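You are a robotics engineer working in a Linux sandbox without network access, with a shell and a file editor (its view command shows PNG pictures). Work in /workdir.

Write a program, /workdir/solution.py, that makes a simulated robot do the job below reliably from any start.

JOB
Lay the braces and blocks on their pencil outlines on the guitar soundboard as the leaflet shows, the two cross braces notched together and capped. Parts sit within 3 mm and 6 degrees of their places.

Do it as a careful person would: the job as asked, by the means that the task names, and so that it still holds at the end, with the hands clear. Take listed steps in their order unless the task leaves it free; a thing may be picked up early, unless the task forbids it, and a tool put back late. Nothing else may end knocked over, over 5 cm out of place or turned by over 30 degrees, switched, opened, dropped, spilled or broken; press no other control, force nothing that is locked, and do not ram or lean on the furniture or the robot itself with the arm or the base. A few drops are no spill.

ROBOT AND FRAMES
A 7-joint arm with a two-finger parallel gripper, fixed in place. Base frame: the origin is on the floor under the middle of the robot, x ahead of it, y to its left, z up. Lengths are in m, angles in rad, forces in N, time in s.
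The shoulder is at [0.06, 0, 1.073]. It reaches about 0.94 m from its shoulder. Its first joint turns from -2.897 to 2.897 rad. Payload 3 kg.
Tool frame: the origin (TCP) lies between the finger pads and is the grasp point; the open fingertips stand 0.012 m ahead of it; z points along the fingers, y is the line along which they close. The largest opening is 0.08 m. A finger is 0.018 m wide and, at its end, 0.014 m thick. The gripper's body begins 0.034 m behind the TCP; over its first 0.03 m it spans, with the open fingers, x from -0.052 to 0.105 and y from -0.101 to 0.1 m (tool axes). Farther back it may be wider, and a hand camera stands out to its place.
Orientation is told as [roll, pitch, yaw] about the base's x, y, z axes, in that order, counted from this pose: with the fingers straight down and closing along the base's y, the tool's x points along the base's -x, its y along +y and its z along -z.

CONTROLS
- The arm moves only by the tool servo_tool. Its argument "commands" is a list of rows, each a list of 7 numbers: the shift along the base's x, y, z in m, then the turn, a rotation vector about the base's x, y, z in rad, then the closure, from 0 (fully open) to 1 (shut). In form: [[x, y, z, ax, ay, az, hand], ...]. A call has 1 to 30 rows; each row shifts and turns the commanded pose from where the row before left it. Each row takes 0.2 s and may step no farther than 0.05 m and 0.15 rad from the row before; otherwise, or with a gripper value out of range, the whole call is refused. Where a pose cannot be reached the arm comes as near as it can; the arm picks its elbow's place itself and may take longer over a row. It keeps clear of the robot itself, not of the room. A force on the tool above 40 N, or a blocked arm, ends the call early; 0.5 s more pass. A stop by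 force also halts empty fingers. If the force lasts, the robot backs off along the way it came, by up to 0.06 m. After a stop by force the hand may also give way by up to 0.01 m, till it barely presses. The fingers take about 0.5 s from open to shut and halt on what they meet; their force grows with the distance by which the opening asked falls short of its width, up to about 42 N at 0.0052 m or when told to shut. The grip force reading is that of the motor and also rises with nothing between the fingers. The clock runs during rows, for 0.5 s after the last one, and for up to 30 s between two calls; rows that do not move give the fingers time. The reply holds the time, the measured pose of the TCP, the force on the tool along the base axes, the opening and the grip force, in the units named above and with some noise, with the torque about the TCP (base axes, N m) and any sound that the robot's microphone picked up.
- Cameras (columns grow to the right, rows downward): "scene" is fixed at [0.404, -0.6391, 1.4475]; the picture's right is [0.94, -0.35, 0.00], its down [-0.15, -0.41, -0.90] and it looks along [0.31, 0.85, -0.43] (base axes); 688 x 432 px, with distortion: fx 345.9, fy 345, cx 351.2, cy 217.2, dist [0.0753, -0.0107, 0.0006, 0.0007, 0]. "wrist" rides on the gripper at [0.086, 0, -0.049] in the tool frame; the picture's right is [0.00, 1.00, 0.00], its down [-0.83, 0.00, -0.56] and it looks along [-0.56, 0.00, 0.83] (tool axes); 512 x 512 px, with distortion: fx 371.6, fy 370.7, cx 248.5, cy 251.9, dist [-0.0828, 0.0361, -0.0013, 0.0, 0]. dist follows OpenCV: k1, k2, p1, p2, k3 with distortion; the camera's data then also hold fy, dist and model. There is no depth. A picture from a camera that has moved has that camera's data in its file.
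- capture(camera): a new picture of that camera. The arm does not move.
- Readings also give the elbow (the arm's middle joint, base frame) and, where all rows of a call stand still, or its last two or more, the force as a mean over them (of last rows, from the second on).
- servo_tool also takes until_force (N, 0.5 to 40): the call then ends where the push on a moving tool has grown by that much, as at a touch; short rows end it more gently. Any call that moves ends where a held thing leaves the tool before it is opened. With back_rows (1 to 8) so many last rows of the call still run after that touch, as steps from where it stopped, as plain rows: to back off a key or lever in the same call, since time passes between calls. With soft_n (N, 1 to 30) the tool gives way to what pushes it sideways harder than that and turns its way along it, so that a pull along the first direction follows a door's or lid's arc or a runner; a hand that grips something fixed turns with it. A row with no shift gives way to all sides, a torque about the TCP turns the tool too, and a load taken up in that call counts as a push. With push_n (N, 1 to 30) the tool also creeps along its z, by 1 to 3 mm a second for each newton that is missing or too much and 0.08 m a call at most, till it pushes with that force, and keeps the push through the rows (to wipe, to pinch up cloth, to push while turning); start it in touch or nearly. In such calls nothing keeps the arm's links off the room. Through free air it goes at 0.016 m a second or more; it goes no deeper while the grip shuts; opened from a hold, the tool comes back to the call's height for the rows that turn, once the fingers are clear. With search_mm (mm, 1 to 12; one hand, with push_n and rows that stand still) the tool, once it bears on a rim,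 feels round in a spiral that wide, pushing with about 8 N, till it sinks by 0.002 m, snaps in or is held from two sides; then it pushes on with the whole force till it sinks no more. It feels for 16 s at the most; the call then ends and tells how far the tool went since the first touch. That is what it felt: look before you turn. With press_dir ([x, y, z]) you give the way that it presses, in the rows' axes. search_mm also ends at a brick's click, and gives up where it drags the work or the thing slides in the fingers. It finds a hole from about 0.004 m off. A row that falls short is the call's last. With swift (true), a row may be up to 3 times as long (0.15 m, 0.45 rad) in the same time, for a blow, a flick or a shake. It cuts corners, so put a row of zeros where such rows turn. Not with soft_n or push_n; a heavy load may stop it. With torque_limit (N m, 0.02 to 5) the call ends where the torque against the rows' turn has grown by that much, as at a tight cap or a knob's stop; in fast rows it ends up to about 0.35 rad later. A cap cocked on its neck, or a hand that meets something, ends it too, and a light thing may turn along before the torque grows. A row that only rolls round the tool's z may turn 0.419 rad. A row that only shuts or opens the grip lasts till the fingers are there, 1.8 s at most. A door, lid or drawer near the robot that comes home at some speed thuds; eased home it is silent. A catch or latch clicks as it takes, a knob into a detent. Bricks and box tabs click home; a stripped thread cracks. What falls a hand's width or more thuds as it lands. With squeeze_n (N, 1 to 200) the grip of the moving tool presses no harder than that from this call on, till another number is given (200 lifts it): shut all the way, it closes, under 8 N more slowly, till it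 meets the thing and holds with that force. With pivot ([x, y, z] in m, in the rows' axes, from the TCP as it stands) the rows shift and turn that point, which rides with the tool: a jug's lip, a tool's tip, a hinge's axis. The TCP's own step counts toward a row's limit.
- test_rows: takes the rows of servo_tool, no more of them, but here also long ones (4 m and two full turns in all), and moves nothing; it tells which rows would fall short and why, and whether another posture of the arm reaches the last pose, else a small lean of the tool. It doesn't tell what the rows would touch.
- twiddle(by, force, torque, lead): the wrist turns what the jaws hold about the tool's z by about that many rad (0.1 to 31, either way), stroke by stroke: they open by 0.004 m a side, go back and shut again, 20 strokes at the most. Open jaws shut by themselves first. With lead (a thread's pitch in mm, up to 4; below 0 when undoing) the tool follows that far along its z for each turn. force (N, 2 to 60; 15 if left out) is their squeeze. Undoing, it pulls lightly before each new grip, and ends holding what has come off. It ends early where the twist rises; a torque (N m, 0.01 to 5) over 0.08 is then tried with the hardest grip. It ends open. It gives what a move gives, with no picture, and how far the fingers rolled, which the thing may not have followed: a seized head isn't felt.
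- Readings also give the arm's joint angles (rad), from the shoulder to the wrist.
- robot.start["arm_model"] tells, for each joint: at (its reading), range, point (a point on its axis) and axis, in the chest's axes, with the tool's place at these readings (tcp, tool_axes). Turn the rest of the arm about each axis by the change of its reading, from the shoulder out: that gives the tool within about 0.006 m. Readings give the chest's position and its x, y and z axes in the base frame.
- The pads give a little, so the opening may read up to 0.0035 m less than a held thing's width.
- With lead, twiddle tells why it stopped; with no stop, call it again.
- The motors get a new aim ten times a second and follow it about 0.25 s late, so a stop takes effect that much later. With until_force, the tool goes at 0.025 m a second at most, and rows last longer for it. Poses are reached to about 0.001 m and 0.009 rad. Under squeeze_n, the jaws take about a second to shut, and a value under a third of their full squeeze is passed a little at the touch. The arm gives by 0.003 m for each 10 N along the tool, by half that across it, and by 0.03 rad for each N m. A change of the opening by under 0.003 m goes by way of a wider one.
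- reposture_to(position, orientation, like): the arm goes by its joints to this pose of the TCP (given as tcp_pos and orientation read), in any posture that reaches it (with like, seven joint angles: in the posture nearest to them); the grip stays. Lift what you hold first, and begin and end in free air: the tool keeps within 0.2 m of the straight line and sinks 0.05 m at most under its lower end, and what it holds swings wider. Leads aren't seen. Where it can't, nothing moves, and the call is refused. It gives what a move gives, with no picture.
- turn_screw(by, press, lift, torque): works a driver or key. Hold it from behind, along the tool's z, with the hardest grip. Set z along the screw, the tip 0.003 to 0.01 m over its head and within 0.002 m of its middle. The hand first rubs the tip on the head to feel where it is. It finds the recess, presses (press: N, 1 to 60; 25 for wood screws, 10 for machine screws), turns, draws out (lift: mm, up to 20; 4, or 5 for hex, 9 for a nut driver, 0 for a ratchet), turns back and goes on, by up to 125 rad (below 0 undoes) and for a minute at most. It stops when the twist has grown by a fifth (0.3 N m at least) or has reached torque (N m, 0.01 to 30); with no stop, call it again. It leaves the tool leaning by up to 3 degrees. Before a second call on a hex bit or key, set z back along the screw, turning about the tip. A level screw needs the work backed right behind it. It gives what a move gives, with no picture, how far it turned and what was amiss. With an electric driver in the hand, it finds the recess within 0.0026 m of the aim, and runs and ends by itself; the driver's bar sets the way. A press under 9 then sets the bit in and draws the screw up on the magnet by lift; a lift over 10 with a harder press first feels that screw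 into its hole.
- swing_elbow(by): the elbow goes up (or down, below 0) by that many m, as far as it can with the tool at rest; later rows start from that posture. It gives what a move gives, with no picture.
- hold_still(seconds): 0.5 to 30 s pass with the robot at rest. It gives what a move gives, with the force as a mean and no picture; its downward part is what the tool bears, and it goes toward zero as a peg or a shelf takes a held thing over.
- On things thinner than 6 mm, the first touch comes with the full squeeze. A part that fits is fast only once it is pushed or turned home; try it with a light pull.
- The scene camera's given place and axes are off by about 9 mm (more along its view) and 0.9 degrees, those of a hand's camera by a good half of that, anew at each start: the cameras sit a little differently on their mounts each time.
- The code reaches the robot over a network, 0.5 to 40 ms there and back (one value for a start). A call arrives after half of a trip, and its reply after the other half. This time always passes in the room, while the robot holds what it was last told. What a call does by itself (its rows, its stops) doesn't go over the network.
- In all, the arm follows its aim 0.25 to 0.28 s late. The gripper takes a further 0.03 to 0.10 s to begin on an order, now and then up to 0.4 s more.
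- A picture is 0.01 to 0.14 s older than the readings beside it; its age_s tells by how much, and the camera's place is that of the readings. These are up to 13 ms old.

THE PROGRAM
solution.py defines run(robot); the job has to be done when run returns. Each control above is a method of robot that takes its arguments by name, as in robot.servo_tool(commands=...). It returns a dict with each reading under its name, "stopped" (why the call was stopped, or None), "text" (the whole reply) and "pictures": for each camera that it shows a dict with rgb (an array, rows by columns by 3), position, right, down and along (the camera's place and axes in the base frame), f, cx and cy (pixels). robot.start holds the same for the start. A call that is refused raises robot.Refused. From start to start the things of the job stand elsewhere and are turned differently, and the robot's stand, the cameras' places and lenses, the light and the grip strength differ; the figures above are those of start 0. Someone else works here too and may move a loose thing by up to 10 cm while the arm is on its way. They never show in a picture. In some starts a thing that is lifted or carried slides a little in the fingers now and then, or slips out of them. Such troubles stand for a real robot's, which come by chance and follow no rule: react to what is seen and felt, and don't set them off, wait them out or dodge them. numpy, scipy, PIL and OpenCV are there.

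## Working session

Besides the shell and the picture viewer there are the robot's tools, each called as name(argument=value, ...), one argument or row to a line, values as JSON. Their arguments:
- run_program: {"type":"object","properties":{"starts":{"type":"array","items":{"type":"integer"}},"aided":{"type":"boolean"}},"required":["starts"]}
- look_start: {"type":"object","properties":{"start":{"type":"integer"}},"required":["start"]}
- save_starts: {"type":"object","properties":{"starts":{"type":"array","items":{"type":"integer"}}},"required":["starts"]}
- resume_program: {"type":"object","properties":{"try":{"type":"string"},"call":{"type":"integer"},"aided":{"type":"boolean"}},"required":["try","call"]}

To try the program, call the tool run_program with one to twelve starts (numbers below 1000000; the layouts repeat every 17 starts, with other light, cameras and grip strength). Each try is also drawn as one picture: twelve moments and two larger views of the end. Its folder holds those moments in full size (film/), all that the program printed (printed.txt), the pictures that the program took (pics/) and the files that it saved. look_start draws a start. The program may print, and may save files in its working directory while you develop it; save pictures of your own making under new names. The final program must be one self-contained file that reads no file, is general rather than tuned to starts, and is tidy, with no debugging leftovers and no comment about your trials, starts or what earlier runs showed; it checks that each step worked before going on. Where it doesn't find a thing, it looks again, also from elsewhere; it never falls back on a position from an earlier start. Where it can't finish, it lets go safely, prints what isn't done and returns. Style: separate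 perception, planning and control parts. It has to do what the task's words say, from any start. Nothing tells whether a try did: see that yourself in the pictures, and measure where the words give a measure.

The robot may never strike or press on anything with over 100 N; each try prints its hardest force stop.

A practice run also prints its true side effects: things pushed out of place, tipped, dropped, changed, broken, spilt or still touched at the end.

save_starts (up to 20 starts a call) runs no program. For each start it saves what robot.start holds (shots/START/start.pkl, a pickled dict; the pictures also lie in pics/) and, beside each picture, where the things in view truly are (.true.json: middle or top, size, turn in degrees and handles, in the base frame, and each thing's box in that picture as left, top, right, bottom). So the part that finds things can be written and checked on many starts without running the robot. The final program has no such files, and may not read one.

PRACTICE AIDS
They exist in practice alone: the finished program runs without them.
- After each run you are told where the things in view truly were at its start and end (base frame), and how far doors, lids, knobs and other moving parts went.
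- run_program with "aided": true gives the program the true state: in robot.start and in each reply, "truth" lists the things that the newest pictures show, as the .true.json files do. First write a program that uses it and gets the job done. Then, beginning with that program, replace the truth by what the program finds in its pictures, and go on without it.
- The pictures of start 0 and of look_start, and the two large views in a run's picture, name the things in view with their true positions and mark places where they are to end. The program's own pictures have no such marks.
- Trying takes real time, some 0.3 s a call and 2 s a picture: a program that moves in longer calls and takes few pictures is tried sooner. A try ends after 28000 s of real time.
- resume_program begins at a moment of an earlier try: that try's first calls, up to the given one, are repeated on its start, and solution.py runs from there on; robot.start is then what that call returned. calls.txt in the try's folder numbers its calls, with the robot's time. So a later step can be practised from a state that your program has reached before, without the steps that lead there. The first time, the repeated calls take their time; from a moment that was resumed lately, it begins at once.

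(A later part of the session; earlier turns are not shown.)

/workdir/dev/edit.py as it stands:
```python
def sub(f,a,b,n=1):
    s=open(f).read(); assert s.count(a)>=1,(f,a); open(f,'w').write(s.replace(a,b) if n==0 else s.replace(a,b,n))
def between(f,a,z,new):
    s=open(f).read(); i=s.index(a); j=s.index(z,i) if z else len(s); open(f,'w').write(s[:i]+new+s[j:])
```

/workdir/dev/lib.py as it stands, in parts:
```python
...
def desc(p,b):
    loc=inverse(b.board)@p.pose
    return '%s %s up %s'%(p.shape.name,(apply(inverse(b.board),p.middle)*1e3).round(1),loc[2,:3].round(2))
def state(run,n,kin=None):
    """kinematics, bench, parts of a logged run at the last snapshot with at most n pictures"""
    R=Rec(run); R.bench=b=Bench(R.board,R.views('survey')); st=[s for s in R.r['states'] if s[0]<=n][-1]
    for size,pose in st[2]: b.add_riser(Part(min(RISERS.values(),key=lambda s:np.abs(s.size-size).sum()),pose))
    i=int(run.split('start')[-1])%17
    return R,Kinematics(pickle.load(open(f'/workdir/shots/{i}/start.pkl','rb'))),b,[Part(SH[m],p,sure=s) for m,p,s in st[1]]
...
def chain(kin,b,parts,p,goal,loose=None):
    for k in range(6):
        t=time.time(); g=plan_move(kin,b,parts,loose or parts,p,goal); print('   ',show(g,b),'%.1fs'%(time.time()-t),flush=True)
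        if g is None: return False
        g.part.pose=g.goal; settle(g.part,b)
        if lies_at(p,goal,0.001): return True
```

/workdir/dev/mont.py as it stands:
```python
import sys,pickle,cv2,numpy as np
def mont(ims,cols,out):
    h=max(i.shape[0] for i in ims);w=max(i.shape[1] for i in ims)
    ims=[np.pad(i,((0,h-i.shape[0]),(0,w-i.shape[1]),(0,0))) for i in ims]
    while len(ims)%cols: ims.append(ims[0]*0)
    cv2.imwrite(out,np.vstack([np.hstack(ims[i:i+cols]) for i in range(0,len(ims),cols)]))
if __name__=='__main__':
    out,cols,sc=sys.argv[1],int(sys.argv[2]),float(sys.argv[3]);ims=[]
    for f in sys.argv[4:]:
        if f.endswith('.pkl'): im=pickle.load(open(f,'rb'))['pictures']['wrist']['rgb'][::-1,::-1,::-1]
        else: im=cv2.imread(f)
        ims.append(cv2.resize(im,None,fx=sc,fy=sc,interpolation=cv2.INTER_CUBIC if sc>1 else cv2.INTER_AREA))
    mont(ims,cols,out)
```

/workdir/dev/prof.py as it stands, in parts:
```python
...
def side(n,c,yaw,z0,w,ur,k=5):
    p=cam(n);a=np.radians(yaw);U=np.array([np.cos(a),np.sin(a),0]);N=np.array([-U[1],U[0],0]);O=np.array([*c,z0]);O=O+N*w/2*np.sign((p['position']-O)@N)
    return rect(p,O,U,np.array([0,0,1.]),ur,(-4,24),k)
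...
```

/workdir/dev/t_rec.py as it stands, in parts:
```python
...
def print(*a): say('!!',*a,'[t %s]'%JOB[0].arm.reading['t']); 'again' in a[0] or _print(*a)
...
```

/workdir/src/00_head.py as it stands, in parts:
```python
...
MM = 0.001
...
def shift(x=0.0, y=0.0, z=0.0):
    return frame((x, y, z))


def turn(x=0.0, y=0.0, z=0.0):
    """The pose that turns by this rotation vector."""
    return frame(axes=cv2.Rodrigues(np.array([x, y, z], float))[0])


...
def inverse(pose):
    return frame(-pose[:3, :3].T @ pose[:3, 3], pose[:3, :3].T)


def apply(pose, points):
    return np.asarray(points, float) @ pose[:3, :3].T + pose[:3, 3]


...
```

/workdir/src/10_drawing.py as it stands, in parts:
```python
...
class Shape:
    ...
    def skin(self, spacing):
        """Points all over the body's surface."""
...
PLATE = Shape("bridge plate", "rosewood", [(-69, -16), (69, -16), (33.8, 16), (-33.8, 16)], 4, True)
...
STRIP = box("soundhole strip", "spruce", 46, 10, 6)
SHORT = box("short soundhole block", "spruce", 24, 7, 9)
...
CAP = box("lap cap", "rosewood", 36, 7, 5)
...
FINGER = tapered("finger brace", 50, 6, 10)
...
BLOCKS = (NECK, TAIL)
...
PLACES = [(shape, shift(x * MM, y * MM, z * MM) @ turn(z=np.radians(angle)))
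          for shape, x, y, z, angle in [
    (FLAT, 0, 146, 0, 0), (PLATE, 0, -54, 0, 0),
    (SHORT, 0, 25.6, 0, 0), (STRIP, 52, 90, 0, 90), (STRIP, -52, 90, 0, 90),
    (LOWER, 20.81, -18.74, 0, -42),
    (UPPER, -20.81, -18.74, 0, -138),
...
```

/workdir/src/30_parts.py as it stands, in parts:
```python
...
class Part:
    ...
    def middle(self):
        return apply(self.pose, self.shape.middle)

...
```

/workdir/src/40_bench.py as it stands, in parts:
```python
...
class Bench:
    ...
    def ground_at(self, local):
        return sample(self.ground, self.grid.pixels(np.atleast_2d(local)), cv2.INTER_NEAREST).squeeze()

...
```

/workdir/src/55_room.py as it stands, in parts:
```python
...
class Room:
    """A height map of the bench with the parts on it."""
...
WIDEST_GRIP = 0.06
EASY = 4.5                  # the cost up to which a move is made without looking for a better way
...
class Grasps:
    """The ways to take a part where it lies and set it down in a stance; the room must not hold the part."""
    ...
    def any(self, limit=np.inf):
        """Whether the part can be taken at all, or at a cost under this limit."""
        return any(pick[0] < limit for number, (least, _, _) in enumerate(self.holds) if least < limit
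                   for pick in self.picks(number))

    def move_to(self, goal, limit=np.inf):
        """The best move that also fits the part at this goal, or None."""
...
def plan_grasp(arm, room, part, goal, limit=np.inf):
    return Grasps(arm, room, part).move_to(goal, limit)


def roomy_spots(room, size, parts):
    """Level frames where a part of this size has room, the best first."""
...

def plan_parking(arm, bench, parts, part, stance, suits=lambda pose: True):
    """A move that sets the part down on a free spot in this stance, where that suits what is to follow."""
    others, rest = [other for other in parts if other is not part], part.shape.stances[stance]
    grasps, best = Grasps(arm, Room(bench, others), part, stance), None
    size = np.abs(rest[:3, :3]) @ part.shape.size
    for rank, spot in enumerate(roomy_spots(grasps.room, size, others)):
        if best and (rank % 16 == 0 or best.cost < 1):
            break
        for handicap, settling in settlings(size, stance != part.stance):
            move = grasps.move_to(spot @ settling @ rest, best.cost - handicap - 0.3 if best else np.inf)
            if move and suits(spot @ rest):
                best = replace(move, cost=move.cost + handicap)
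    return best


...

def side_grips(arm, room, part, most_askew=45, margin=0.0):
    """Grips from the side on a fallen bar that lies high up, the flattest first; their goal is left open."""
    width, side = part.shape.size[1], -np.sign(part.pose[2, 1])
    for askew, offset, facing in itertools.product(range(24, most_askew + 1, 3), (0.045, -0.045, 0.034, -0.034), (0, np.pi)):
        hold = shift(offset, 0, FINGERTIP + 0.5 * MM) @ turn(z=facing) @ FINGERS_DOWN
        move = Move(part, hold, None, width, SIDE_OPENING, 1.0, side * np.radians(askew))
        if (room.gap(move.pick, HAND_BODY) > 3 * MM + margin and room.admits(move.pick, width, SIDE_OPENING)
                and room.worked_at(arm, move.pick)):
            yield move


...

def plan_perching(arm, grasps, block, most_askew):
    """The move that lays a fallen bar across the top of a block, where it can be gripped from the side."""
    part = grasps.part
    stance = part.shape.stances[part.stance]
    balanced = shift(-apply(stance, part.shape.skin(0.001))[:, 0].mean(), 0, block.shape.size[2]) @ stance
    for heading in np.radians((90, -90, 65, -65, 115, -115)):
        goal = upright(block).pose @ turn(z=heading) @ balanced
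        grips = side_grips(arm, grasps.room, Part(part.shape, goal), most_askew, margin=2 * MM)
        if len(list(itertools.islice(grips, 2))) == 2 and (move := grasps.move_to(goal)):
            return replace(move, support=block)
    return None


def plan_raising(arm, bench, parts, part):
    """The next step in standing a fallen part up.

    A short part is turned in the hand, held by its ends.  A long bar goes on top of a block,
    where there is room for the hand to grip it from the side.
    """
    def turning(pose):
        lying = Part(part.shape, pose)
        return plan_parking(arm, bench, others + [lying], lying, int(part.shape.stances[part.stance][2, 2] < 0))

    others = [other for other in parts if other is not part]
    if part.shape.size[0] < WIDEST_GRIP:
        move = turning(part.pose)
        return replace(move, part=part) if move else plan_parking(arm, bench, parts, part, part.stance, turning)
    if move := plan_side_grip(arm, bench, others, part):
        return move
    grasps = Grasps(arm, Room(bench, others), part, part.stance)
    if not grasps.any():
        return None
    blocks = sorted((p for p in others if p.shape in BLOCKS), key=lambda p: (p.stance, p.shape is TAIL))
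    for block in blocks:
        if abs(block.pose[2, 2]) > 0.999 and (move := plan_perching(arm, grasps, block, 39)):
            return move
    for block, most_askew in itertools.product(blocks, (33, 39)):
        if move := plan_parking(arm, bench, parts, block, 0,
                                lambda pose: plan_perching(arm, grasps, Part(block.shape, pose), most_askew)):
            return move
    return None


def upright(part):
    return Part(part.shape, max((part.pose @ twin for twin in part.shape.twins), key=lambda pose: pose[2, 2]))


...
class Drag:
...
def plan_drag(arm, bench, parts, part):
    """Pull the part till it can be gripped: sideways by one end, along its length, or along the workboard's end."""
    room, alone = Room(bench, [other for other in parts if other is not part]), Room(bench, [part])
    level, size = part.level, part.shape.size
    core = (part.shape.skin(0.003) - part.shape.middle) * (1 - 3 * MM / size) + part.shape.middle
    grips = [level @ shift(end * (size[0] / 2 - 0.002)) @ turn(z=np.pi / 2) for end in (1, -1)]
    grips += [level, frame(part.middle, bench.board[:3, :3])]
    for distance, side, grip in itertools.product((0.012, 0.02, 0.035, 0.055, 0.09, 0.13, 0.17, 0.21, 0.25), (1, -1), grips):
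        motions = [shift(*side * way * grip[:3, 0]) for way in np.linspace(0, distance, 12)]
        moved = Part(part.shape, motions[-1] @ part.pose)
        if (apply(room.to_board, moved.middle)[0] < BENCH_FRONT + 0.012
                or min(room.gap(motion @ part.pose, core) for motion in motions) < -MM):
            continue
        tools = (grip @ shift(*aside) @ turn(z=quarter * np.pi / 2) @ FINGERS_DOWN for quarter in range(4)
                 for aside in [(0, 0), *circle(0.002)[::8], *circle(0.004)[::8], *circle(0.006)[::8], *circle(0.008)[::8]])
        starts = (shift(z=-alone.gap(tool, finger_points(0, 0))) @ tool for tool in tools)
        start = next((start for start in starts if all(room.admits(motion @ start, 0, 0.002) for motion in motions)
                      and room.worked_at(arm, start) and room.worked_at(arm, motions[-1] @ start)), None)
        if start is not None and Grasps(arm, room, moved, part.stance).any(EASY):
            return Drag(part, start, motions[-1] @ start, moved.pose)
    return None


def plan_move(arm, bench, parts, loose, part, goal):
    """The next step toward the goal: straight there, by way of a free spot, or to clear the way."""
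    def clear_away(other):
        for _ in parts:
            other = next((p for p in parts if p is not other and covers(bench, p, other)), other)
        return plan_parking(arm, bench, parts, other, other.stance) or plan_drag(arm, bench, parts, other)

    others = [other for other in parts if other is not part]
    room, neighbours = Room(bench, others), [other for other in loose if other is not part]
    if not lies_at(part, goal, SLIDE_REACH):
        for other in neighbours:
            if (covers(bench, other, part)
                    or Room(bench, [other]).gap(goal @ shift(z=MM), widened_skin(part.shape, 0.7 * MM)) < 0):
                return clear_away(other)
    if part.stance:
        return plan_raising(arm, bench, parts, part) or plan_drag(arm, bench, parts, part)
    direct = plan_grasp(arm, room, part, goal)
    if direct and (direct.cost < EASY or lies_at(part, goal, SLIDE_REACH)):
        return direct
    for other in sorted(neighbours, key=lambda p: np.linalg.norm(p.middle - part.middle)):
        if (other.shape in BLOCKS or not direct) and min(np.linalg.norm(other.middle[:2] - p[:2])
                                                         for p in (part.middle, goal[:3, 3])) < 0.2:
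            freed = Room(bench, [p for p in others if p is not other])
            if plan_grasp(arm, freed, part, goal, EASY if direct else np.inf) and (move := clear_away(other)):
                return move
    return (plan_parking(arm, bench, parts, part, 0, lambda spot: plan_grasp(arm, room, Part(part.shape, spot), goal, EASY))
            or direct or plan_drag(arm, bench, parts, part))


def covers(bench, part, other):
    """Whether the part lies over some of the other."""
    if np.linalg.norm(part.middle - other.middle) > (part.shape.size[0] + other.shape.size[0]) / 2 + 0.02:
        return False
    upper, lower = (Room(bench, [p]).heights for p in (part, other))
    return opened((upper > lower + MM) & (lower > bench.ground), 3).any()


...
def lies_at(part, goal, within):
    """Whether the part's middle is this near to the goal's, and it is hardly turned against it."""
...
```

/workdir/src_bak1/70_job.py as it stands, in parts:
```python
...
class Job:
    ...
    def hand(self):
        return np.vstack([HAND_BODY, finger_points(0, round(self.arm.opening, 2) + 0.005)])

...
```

```bash
kill -- -$(cat /tmp/bash_jobs.1000/c14c172b6e4a/pid); cd /workdir && cat > /tmp/e.py <<'EOF'
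exec(open('/workdir/dev/edit.py').read())
f='src/55_room.py'
sub(f,'''    for askew, offset, facing in itertools.product(range(24, most_askew + 1, 3), (0.045, -0.045, 0.034, -0.034), (0, np.pi)):
        hold = shift(offset, 0,''','''    offsets = (0.014, 0.0155, 0.017) if part.shape.size[0] < WIDEST_GRIP else (0.045, 0.034)
    for askew, offset, way, facing in itertools.product(range(24, most_askew + 1, 3), offsets, ways, (0, np.pi)):
        hold = shift(way * offset, 0,''')
sub(f,"def side_grips(arm, room, part, most_askew=45, margin=0.0):","def side_grips(arm, room, part, most_askew=45, margin=0.0, ways=(1, -1)):")
between(f,"def plan_perching(","def plan_raising(",'''def perches(part, block):
    """Poses of a fallen part on top of a block, and the ways along it that stick out: a short one lies at a corner."""
    stance, size = part.shape.stances[part.stance], part.shape.size
    balanced = stance @ shift(-part.shape.skin(0.001)[:, 0].mean())
    for heading in np.radians((90, -90, 0, 180) if size[0] < WIDEST_GRIP else (90, -90, 65, -65, 115, -115)):
        top = upright(block).pose @ turn(z=heading) @ shift(z=block.shape.size[2])
        if size[0] >= WIDEST_GRIP:
            yield top @ balanced, (1, -1)
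            continue
        along, across, _ = np.abs(turn(z=heading)[:3, :3]) @ block.shape.size / 2
        for way in (1, -1):
            yield top @ shift(way * (along - 3.5 * MM) * stance[0, 0], (across - size[2] / 2 - MM) * stance[1, 2]) @ balanced, (way,)


def plan_perching(arm, grasps, block, most_askew):
    """The move that lays a fallen part on top of a block, where it can be gripped from the side."""
    for goal, ways in perches(grasps.part, block):
        grips = side_grips(arm, grasps.room, Part(grasps.part.shape, goal), most_askew, 2 * MM, ways)
        if len(list(itertools.islice(grips, 2))) == 2 and (move := grasps.move_to(goal)):
            return replace(move, support=block)
    return None


''')
between(f,"    A short part is turned in the hand","    if move := plan_side_grip",'''    A block, or a short part on its narrow side, is turned over in the hand.  Any other part goes
    on top of a block, where there is room for the hand to grip it from the side.
    """
    def turning(pose):
        lying = Part(part.shape, pose)
        return plan_parking(arm, bench, others + [lying], lying, int(stance[2, 2] < 0), spots=24)

    others, stance = [other for other in parts if other is not part], part.shape.stances[part.stance]
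    length, width, height = np.abs(stance[:3, :3]) @ part.shape.size
    if part.shape in BLOCKS or length < WIDEST_GRIP and height > width:
        move = turning(part.pose)
        return replace(move, part=part) if move else plan_parking(arm, bench, parts, part, part.stance, turning, spots=16)
''')
sub(f,"def plan_parking(arm, bench, parts, part, stance, suits=lambda pose: True):","def plan_parking(arm, bench, parts, part, stance, suits=lambda pose: True, spots=64):")
sub(f,"enumerate(roomy_spots(grasps.room, size, others))","enumerate(roomy_spots(grasps.room, size, others)[:spots])")
EOF
python3 /tmp/e.py; cat > /tmp/a.py <<'EOF'
exec(open('/workdir/dev/lib.py').read())
R,kin,b,parts=state('runs/013_start9',85)
known=[p for p in parts if p.shape is not CAP]
print([desc(p,b) for p in parts if p.shape in BLOCKS])
for shape,n,st,x,y,yaw in [(FINGER,12,1,60,-130,40),(FINGER,12,2,60,-130,40),(FINGER,12,3,60,-130,40),(SHORT,2,1,60,-130,40),(SHORT,2,2,60,-130,40),(STRIP,3,1,-60,340,30)]:
    z=float(b.ground_at(np.array([x,y])*1e-3))
    p=Part(shape,b.board@shift(x*1e-3,y*1e-3,z)@turn(z=np.radians(yaw))@shape.stances[min(st,len(shape.stances)-1)])
    ps=[replace(q) for q in known if not (q.shape is shape and lies_at(q,b.board@PLACES[n][1],0.01))]+[p]
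    print(desc(p,b),len(shape.stances),flush=True); chain(kin,b,ps,p,b.board@PLACES[n][1],loose=[q for q in ps if q is p or abs(apply(inverse(b.board),q.middle)[1])>0.22])
EOF
timeout 400 python3 /tmp/a.py
```

```text
['neck block [ -91.1 -499.     4. ] up [-0. -0.  1.]', 'tail block [ -74.4 -397.1   16. ] up [ 0. -0.  1.]']
finger brace [  60. -130.    3.] up [0. 1. 0.] 4
    finger brace ->  [ -87.7 -521.3   35. ] up [0. 1. 0.] hold [ 0.  11.2  5. ] lean 0/0 w 10/22 cost 0.5 1.1s
    finger brace ->  [-125.1  407.6   -4. ] up [ 0.   -0.14  0.99] hold [15.5  0.  12.5] lean 90/8 w 6/50 cost 1.0 askew -39 1.4s
    finger brace ->  [ 66.8 -18.4   5. ] up [0. 0. 1.] hold [-0.   0.  13.5] lean 0/0 w 6/18 cost 0.2 0.4s
finger brace [  60. -130.    3.] up [ 0. -1.  0.] 4
    finger brace ->  [ -87.7 -521.3   35. ] up [-0. -1.  0.] hold [-12.1 -11.5   5. ] lean 10/10 w 10/22 cost 2.1 1.4s
    finger brace ->  [-125.1  408.9   -4. ] up [0.   0.14 0.99] hold [-15.5   0.   12.5] lean 90/8 w 6/50 cost 1.0 askew 39 1.8s
    finger brace ->  [ 66.8 -18.4   5. ] up [0. 0. 1.] hold [-0.   0.  13.5] lean 0/0 w 6/18 cost 0.2 0.4s
finger brace [  60. -130.    5.] up [ 0.  0. -1.] 4
    finger brace ->  [-125.1  411.5   -6.4] up [ 0.    0.75 -0.66] hold [ 0.   0.4 -9.5] lean 30/19 w 50/62 cost 6.7 7.5s
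    finger brace ->  [ -87.7 -521.3   35. ] up [0. 1. 0.] hold [ 0.  11.2  5. ] lean 3/0 w 10/22 cost 0.8 0.5s
    finger brace ->  [-125.1  407.6   -4. ] up [ 0.   -0.14  0.99] hold [15.5  0.  12.5] lean 90/8 w 6/50 cost 1.0 askew -39 1.1s
    finger brace ->  [ 66.8 -18.4   5. ] up [0. 0. 1.] hold [-0.   0.  13.5] lean 0/0 w 6/18 cost 0.2 0.4s
short soundhole block [  60.  -130.     3.5] up [0. 1. 0.] 3
    short soundhole block ->  [ -87.6 -521.9   35.5] up [0. 1. 0.] hold [ 0.  10.7  4.5] lean 0/0 w 9/21 cost 0.5 0.5s
    short soundhole block ->  [-125.1  407.6   -4.5] up [ 0.   -0.14  0.99] hold [14.   0.  12.5] lean 90/8 w 7/50 cost 1.0 askew -39 1.3s
    DRAG short soundhole block [-125.1  407.6   -7.5] up [ 0. -0.  1.] at [-135.1  407.7    9. ] to [-135.2  395.7    9. ] 160.9s
    DRAG short soundhole block [-125.2  395.6   -7.5] up [ 0. -0.  1.] at [-135.2  395.7    9. ] to [-135.2  383.7    9. ] 146.8s
```

```bash
cd /workdir && cat > /tmp/e.py <<'EOF'
exec(open('/workdir/dev/edit.py').read())
f='src/55_room.py'
between(f,"    for other in sorted(neighbours, key=lambda p: np.linalg.norm(p.middle - part.middle)):","def covers(",'''    near = [other for other in neighbours if (other.shape in BLOCKS or not direct)
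            and min(np.linalg.norm(other.middle[:2] - p[:2]) for p in (part.middle, goal[:3, 3])) < 0.2]
    for other in in_the_way(arm, bench, others, near, part, goal, EASY if direct else np.inf):
        if move := clear_away(other):
            return move
    if Grasps(arm, room, Part(part.shape, goal)).any(EASY):
        direct = plan_parking(arm, bench, parts, part, 0, spots=32,
                              suits=lambda spot: plan_grasp(arm, room, Part(part.shape, spot), goal, EASY)) or direct
    return direct or plan_drag(arm, bench, parts, part)


def in_the_way(arm, bench, others, movable, part, goal, limit):
    """As few of the movable parts as have to go for the part to be moved to its goal; none if that doesn't help."""
    def enough(gone):
        return gone and plan_grasp(arm, Room(bench, [p for p in others if p not in gone]), part, goal, limit)

    gone = sorted(movable, key=lambda p: np.linalg.norm(p.middle - part.middle))
    if not enough(gone):
        return []
    for other in gone[::-1]:
        if enough(fewer := [p for p in gone if p is not other]):
            gone = fewer
    return gone


''')
sub(f,'''    level, size = part.level, part.shape.size
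''','''    if Grasps(arm, room, part, part.stance).any(EASY):
        return None
    level, size = part.level, part.shape.size
''')
EOF
python3 /tmp/e.py; cat > /tmp/a.py <<'EOF'
exec(open('/workdir/dev/lib.py').read())
R,kin,b,parts=state('runs/013_start9',85)
known=[p for p in parts if p.shape is not CAP]
for shape,n,st,x,y,yaw in [(SHORT,2,0,60,-130,40),(SHORT,2,0,3,28,10),(STRIP,3,1,-60,340,30),(PLATE,1,0,2,-58,3)]:
    z=float(b.ground_at(np.array([x,y])*1e-3))
    p=Part(shape,b.board@shift(x*1e-3,y*1e-3,z)@turn(z=np.radians(yaw))@shape.stances[min(st,len(shape.stances)-1)])
    ps=[replace(q) for q in known if not (q.shape is shape and lies_at(q,b.board@PLACES[n][1],0.01))]+[p]
    print(desc(p,b),len(shape.stances),flush=True); chain(kin,b,ps,p,b.board@PLACES[n][1],loose=[q for q in ps if not any(q.shape is s and lies_at(q,b.board@pl,0.004) for s,pl in PLACES[:n])])
EOF
timeout 400 python3 /tmp/a.py; cat dev/pg.py
```

```text
short soundhole block [  60.  -130.     4.5] up [0. 0. 1.] 3
    upper cross brace ->  [-35.1 407.7  -4.5] up [0. 0. 1.] hold [-0.   0.  18.1] lean 0/0 w 7/19 cost 0.7 29.2s
    short soundhole block ->  [ 0.  25.6  4.5] up [0. 0. 1.] hold [16.   0.  13.3] lean 0/0 w 7/19 cost 5.7 6.2s
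short soundhole block [ 3.  28.   4.5] up [0. 0. 1.] 3
    upper cross brace ->  [-35.1 407.7  -4.5] up [0. 0. 1.] hold [-0.   0.  18.1] lean 0/0 w 7/19 cost 0.7 9.4s
    short soundhole block ->  [ 0.  25.6  4.5] up [0. 0. 1.] hold [16.   0.  13.3] lean 0/0 w 7/19 cost 5.7 1.8s
soundhole strip [-60. 340.  -7.] up [0. 1. 0.] 2
    soundhole strip ->  [-125.1  411.5   -6.4] up [ 0.    0.66 -0.75] hold [-0.  11.3  0.1] lean 40/9 w 46/58 cost 7.1 17.0s
    soundhole strip ->  [52. 90.  3.] up [ 0.  0. -1.] hold [ 0.   0.  -8.2] lean 3/0 w 10/22 cost 0.8 0.4s
bridge plate [  2. -58.   2.] up [0. 0. 1.] 2
    bridge plate ->  [  0. -54.   2.] up [0. 0. 1.] hold [ 0.  0. 13.] lean 0/0 w 32/44 cost 0.1 0.1s
exec(open('dev/lib.py').read())
for i in map(int,sys.argv[1:]):
    kin,b,parts=scene(i); laid=[]
    for shape,place in PLACES:
        goal=b.board@place
        for k in range(5):
            c=[p for p in parts if p.shape is shape and p not in laid]
            if not c: break
            p=min(c,key=lambda p:np.linalg.norm(p.middle-goal[:3,3])); t=time.time()
            g=plan_move(kin,b,parts,[q for q in parts if q not in laid],p,goal)
            if isinstance(g,Roll): print(i,'ROLL',desc(p,b),'%.1fs'%(time.time()-t)); p.pose=g.goal; continue
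            direct=g and g.part is p and lies_at(Part(shape,g.goal),goal,0.001)
            if not direct or g.cost>2.5: print(i,shape.name,'None '+desc(p,b) if not g else '%s %s hold %s lean %.0f/%.0f w %.0f cost %.1f'%('DIRECT' if direct else 'park '+g.part.shape.name,(apply(inverse(b.board),g.goal[:3,3])*1e3).round(),(g.hold[:3,3]*1e3).round(1),*(np.degrees(np.arccos(np.clip(-(q@g.hold)[2,2],-1,1))) for q in (g.part.pose,g.goal)),g.width*1e3,g.cost),'%.1fs'%(time.time()-t),flush=True)
            if not g: p.pose=goal; laid.append(p); break
            g.part.pose=g.goal
            if direct: laid.append(p); break
```

```bash
cd /workdir && wc -l src/* && cat dev/build.sh && cat dev/t_rec.py && ls runs | tail -20
```

```text
   134 src/00_head.py
   148 src/10_drawing.py
   239 src/20_camera.py
   337 src/30_parts.py
    95 src/40_bench.py
   101 src/50_reach.py
   508 src/55_room.py
   155 src/60_control.py
   145 src/65_scout.py
   176 src/67_hands.py
   109 src/70_job.py
  2147 total
#!/bin/bash
cd /workdir; cat src/*.py "$@" > solution.py; python3 -m py_compile solution.py
import pickle,time
np.set_printoptions(suppress=True,linewidth=190,precision=2)
LOG=[];TAG=['cal'];TRUTH=[[]];JOB=[None];VERB=[]
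def say(*a):
    VERB.append(' '.join(map(str,a)))
def _picture(self):
    self.send([self.aim]*2)
    r=self.robot.capture(camera='wrist'); p=dict(r['pictures']['wrist'])
    TRUTH[0]=r.get('truth') or []
    LOG.append(dict(tag=TAG[0],pic=p,tool=self.pose,opening=self.opening,truth=r.get('truth'),joints=self.reading['joint angles'],aim=self.aim))
    return View(p,self.pose,self.opening)
Arm.picture=_picture
def _wrap(cls,name,before=None,after=None):
    f=getattr(cls,name)
    def g(self,*a,**k):
        if before: before(self,*a,**k)
        r=f(self,*a,**k)
        if after: after(self,r,*a,**k)
        return r
    setattr(cls,name,g)
def _true(pt):
    if not TRUTH[0]: return None
    return min(TRUTH[0],key=lambda t:np.linalg.norm(np.array(t.get('centre',(9,9,9)))-pt))
def _tag(n): TAG[0]=n
def _loc(p,board):
    loc=inverse(board)@p.pose
    return '%s %s yaw %.1f tilt %.1f'%(p.shape.name,(apply(inverse(board),p.middle)*1e3).round(1),np.degrees(np.arctan2(loc[1,0],loc[0,0])),np.degrees(np.arccos(np.clip(loc[2,2],-1,1))))
STATES=[]
def _state(s): STATES.append((len(LOG),[(p.shape.name,p.pose,p.sure) for p in s.parts],[(r.shape.size,r.pose) for r in s.bench.risers]))
_wrap(Scout,'survey',lambda s,*a:_tag('survey%d'%len(LOG) if s.parts else 'survey'),lambda s,r,*a:(say('survey',len(s.parts),'parts'),_state(s)))
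_wrap(Scout,'search_near',lambda s,*a:_tag('near%d'%len(LOG)),lambda s,r,*a:say('search_near',[_loc(p,s.board) for p in r]))
_wrap(Scout,'review',lambda s,*a:(_tag('review%d'%len(LOG)),_state(s)),lambda s,r,*a:say('review changed',[p.shape.name for p in r]))
_identify=identify
FIT=[0]
def identify(*a):
    r=_identify(*a); FIT[0]=r.fit
    if r.fit<CRISP_ENOUGH: say('  poor fit %.2f'%r.fit,'pic',len(LOG))
    return r
def _ex(s,r,p):
    t=_true(p.middle)
    say('  examined',_loc(p,s.board),'fit %.2f'%FIT[0],'err',t and ((p.middle-t['centre'])*1e3).round(1),t and t['tilt'],'t',s.arm.reading['t'],'pic',len(LOG))
_wrap(Scout,'examine',lambda s,p:(_tag('close%d'%len(LOG)),_state(s)),_ex)
def _take(s,g):
    _tag('take%d'%len(LOG)); _state(s.scout)
    say('  take',g.part.shape.name,(g.hold[:3,3]*1e3).round(1),'lean %.0f/%.0f'%tuple(np.degrees(np.arccos(np.clip(-(p@g.hold)[2,2],-1,1))) for p in (g.part.pose,g.goal)),'open %.3f cost %.1f'%(g.opening,g.cost),'to',(apply(inverse(s.scout.board),g.goal[:3,3])*1e3).round(0))
HELD=[None]
def _inhand(s,what):
    if s.arm.robot.start.get('truth') and INHAND:
        s.arm.picture(); t=_true(apply(s.arm.pose,HELD[0])); say('    in hand',what,t['name'],((apply(inverse(s.arm.pose),t['centre'])-HELD[0])*1e3).round(1),'tilt',t['tilt'],'w %.1f'%(s.arm.opening*1e3))
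INHAND=True
def _held(s,r,g):
    HELD[0]=apply(r,g.part.shape.middle); say('  held w %.1f f %.1f'%(s.arm.opening*1e3,s.arm.reading['grip_force']),(r[:3,3]*1e3).round(1))
_wrap(Handler,'take',_take,_held)
_wrap(Handler,'set_down',lambda s,*a:_inhand(s,'hover'))
_wrap(Handler,'mate',lambda s,*a:_inhand(s,'hover'))
_wrap(Arm,'feel',None,lambda s,r,g,*a:say('   feel',r,(-s.error(g)[0]*1e3).round(2),np.degrees(-s.error(g)[1]).round(2),s.reading['wrist_force']))
_wrap(Arm,'send',None,lambda s,r,*a,**k:r and ('until_force' not in k or 'left' in r) and say('   STOP',r,s.reading['t'],s.reading['wrist_force']))
_wrap(Job,'step',lambda s,n:say('PLACE',n,PLACES[n][0].name))
_print=print
def print(*a): say('!!',*a,'[t %s]'%JOB[0].arm.reading['t']); 'again' in a[0] or _print(*a)
_wrap(Job,'__init__',None,lambda s,r,*a:JOB.__setitem__(0,s))
def dump():
    job=JOB[0]
    open('log.txt','w').write('\n'.join(VERB)+'\n')
    pickle.dump(dict(log=LOG,board=job.scout.board,truth=job.arm.robot.start.get('truth'),states=STATES,parts=[(p.shape.name,p.pose) for p in job.scout.parts]),open('rec.pkl','wb'))
    _print('tries',job.tries,'pics',len(LOG))
_run=run
def run(robot):
    try: _run(robot)
    finally: dump()
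_wrap(Handler,'drag',lambda s,r:(_tag('drag%d'%len(LOG)),say('  DRAG',_loc(r.part,s.scout.board),'->',_loc(Part(r.part.shape,r.goal),s.scout.board))))
013_start1
013_start11
013_start13
013_start15
013_start2
013_start3
013_start5
013_start6
013_start7
013_start8
013_start9
014_start1
014_start14
014_start7
015_start1
015_start18
015_start24
015_start7
016_start24
016_start7
```

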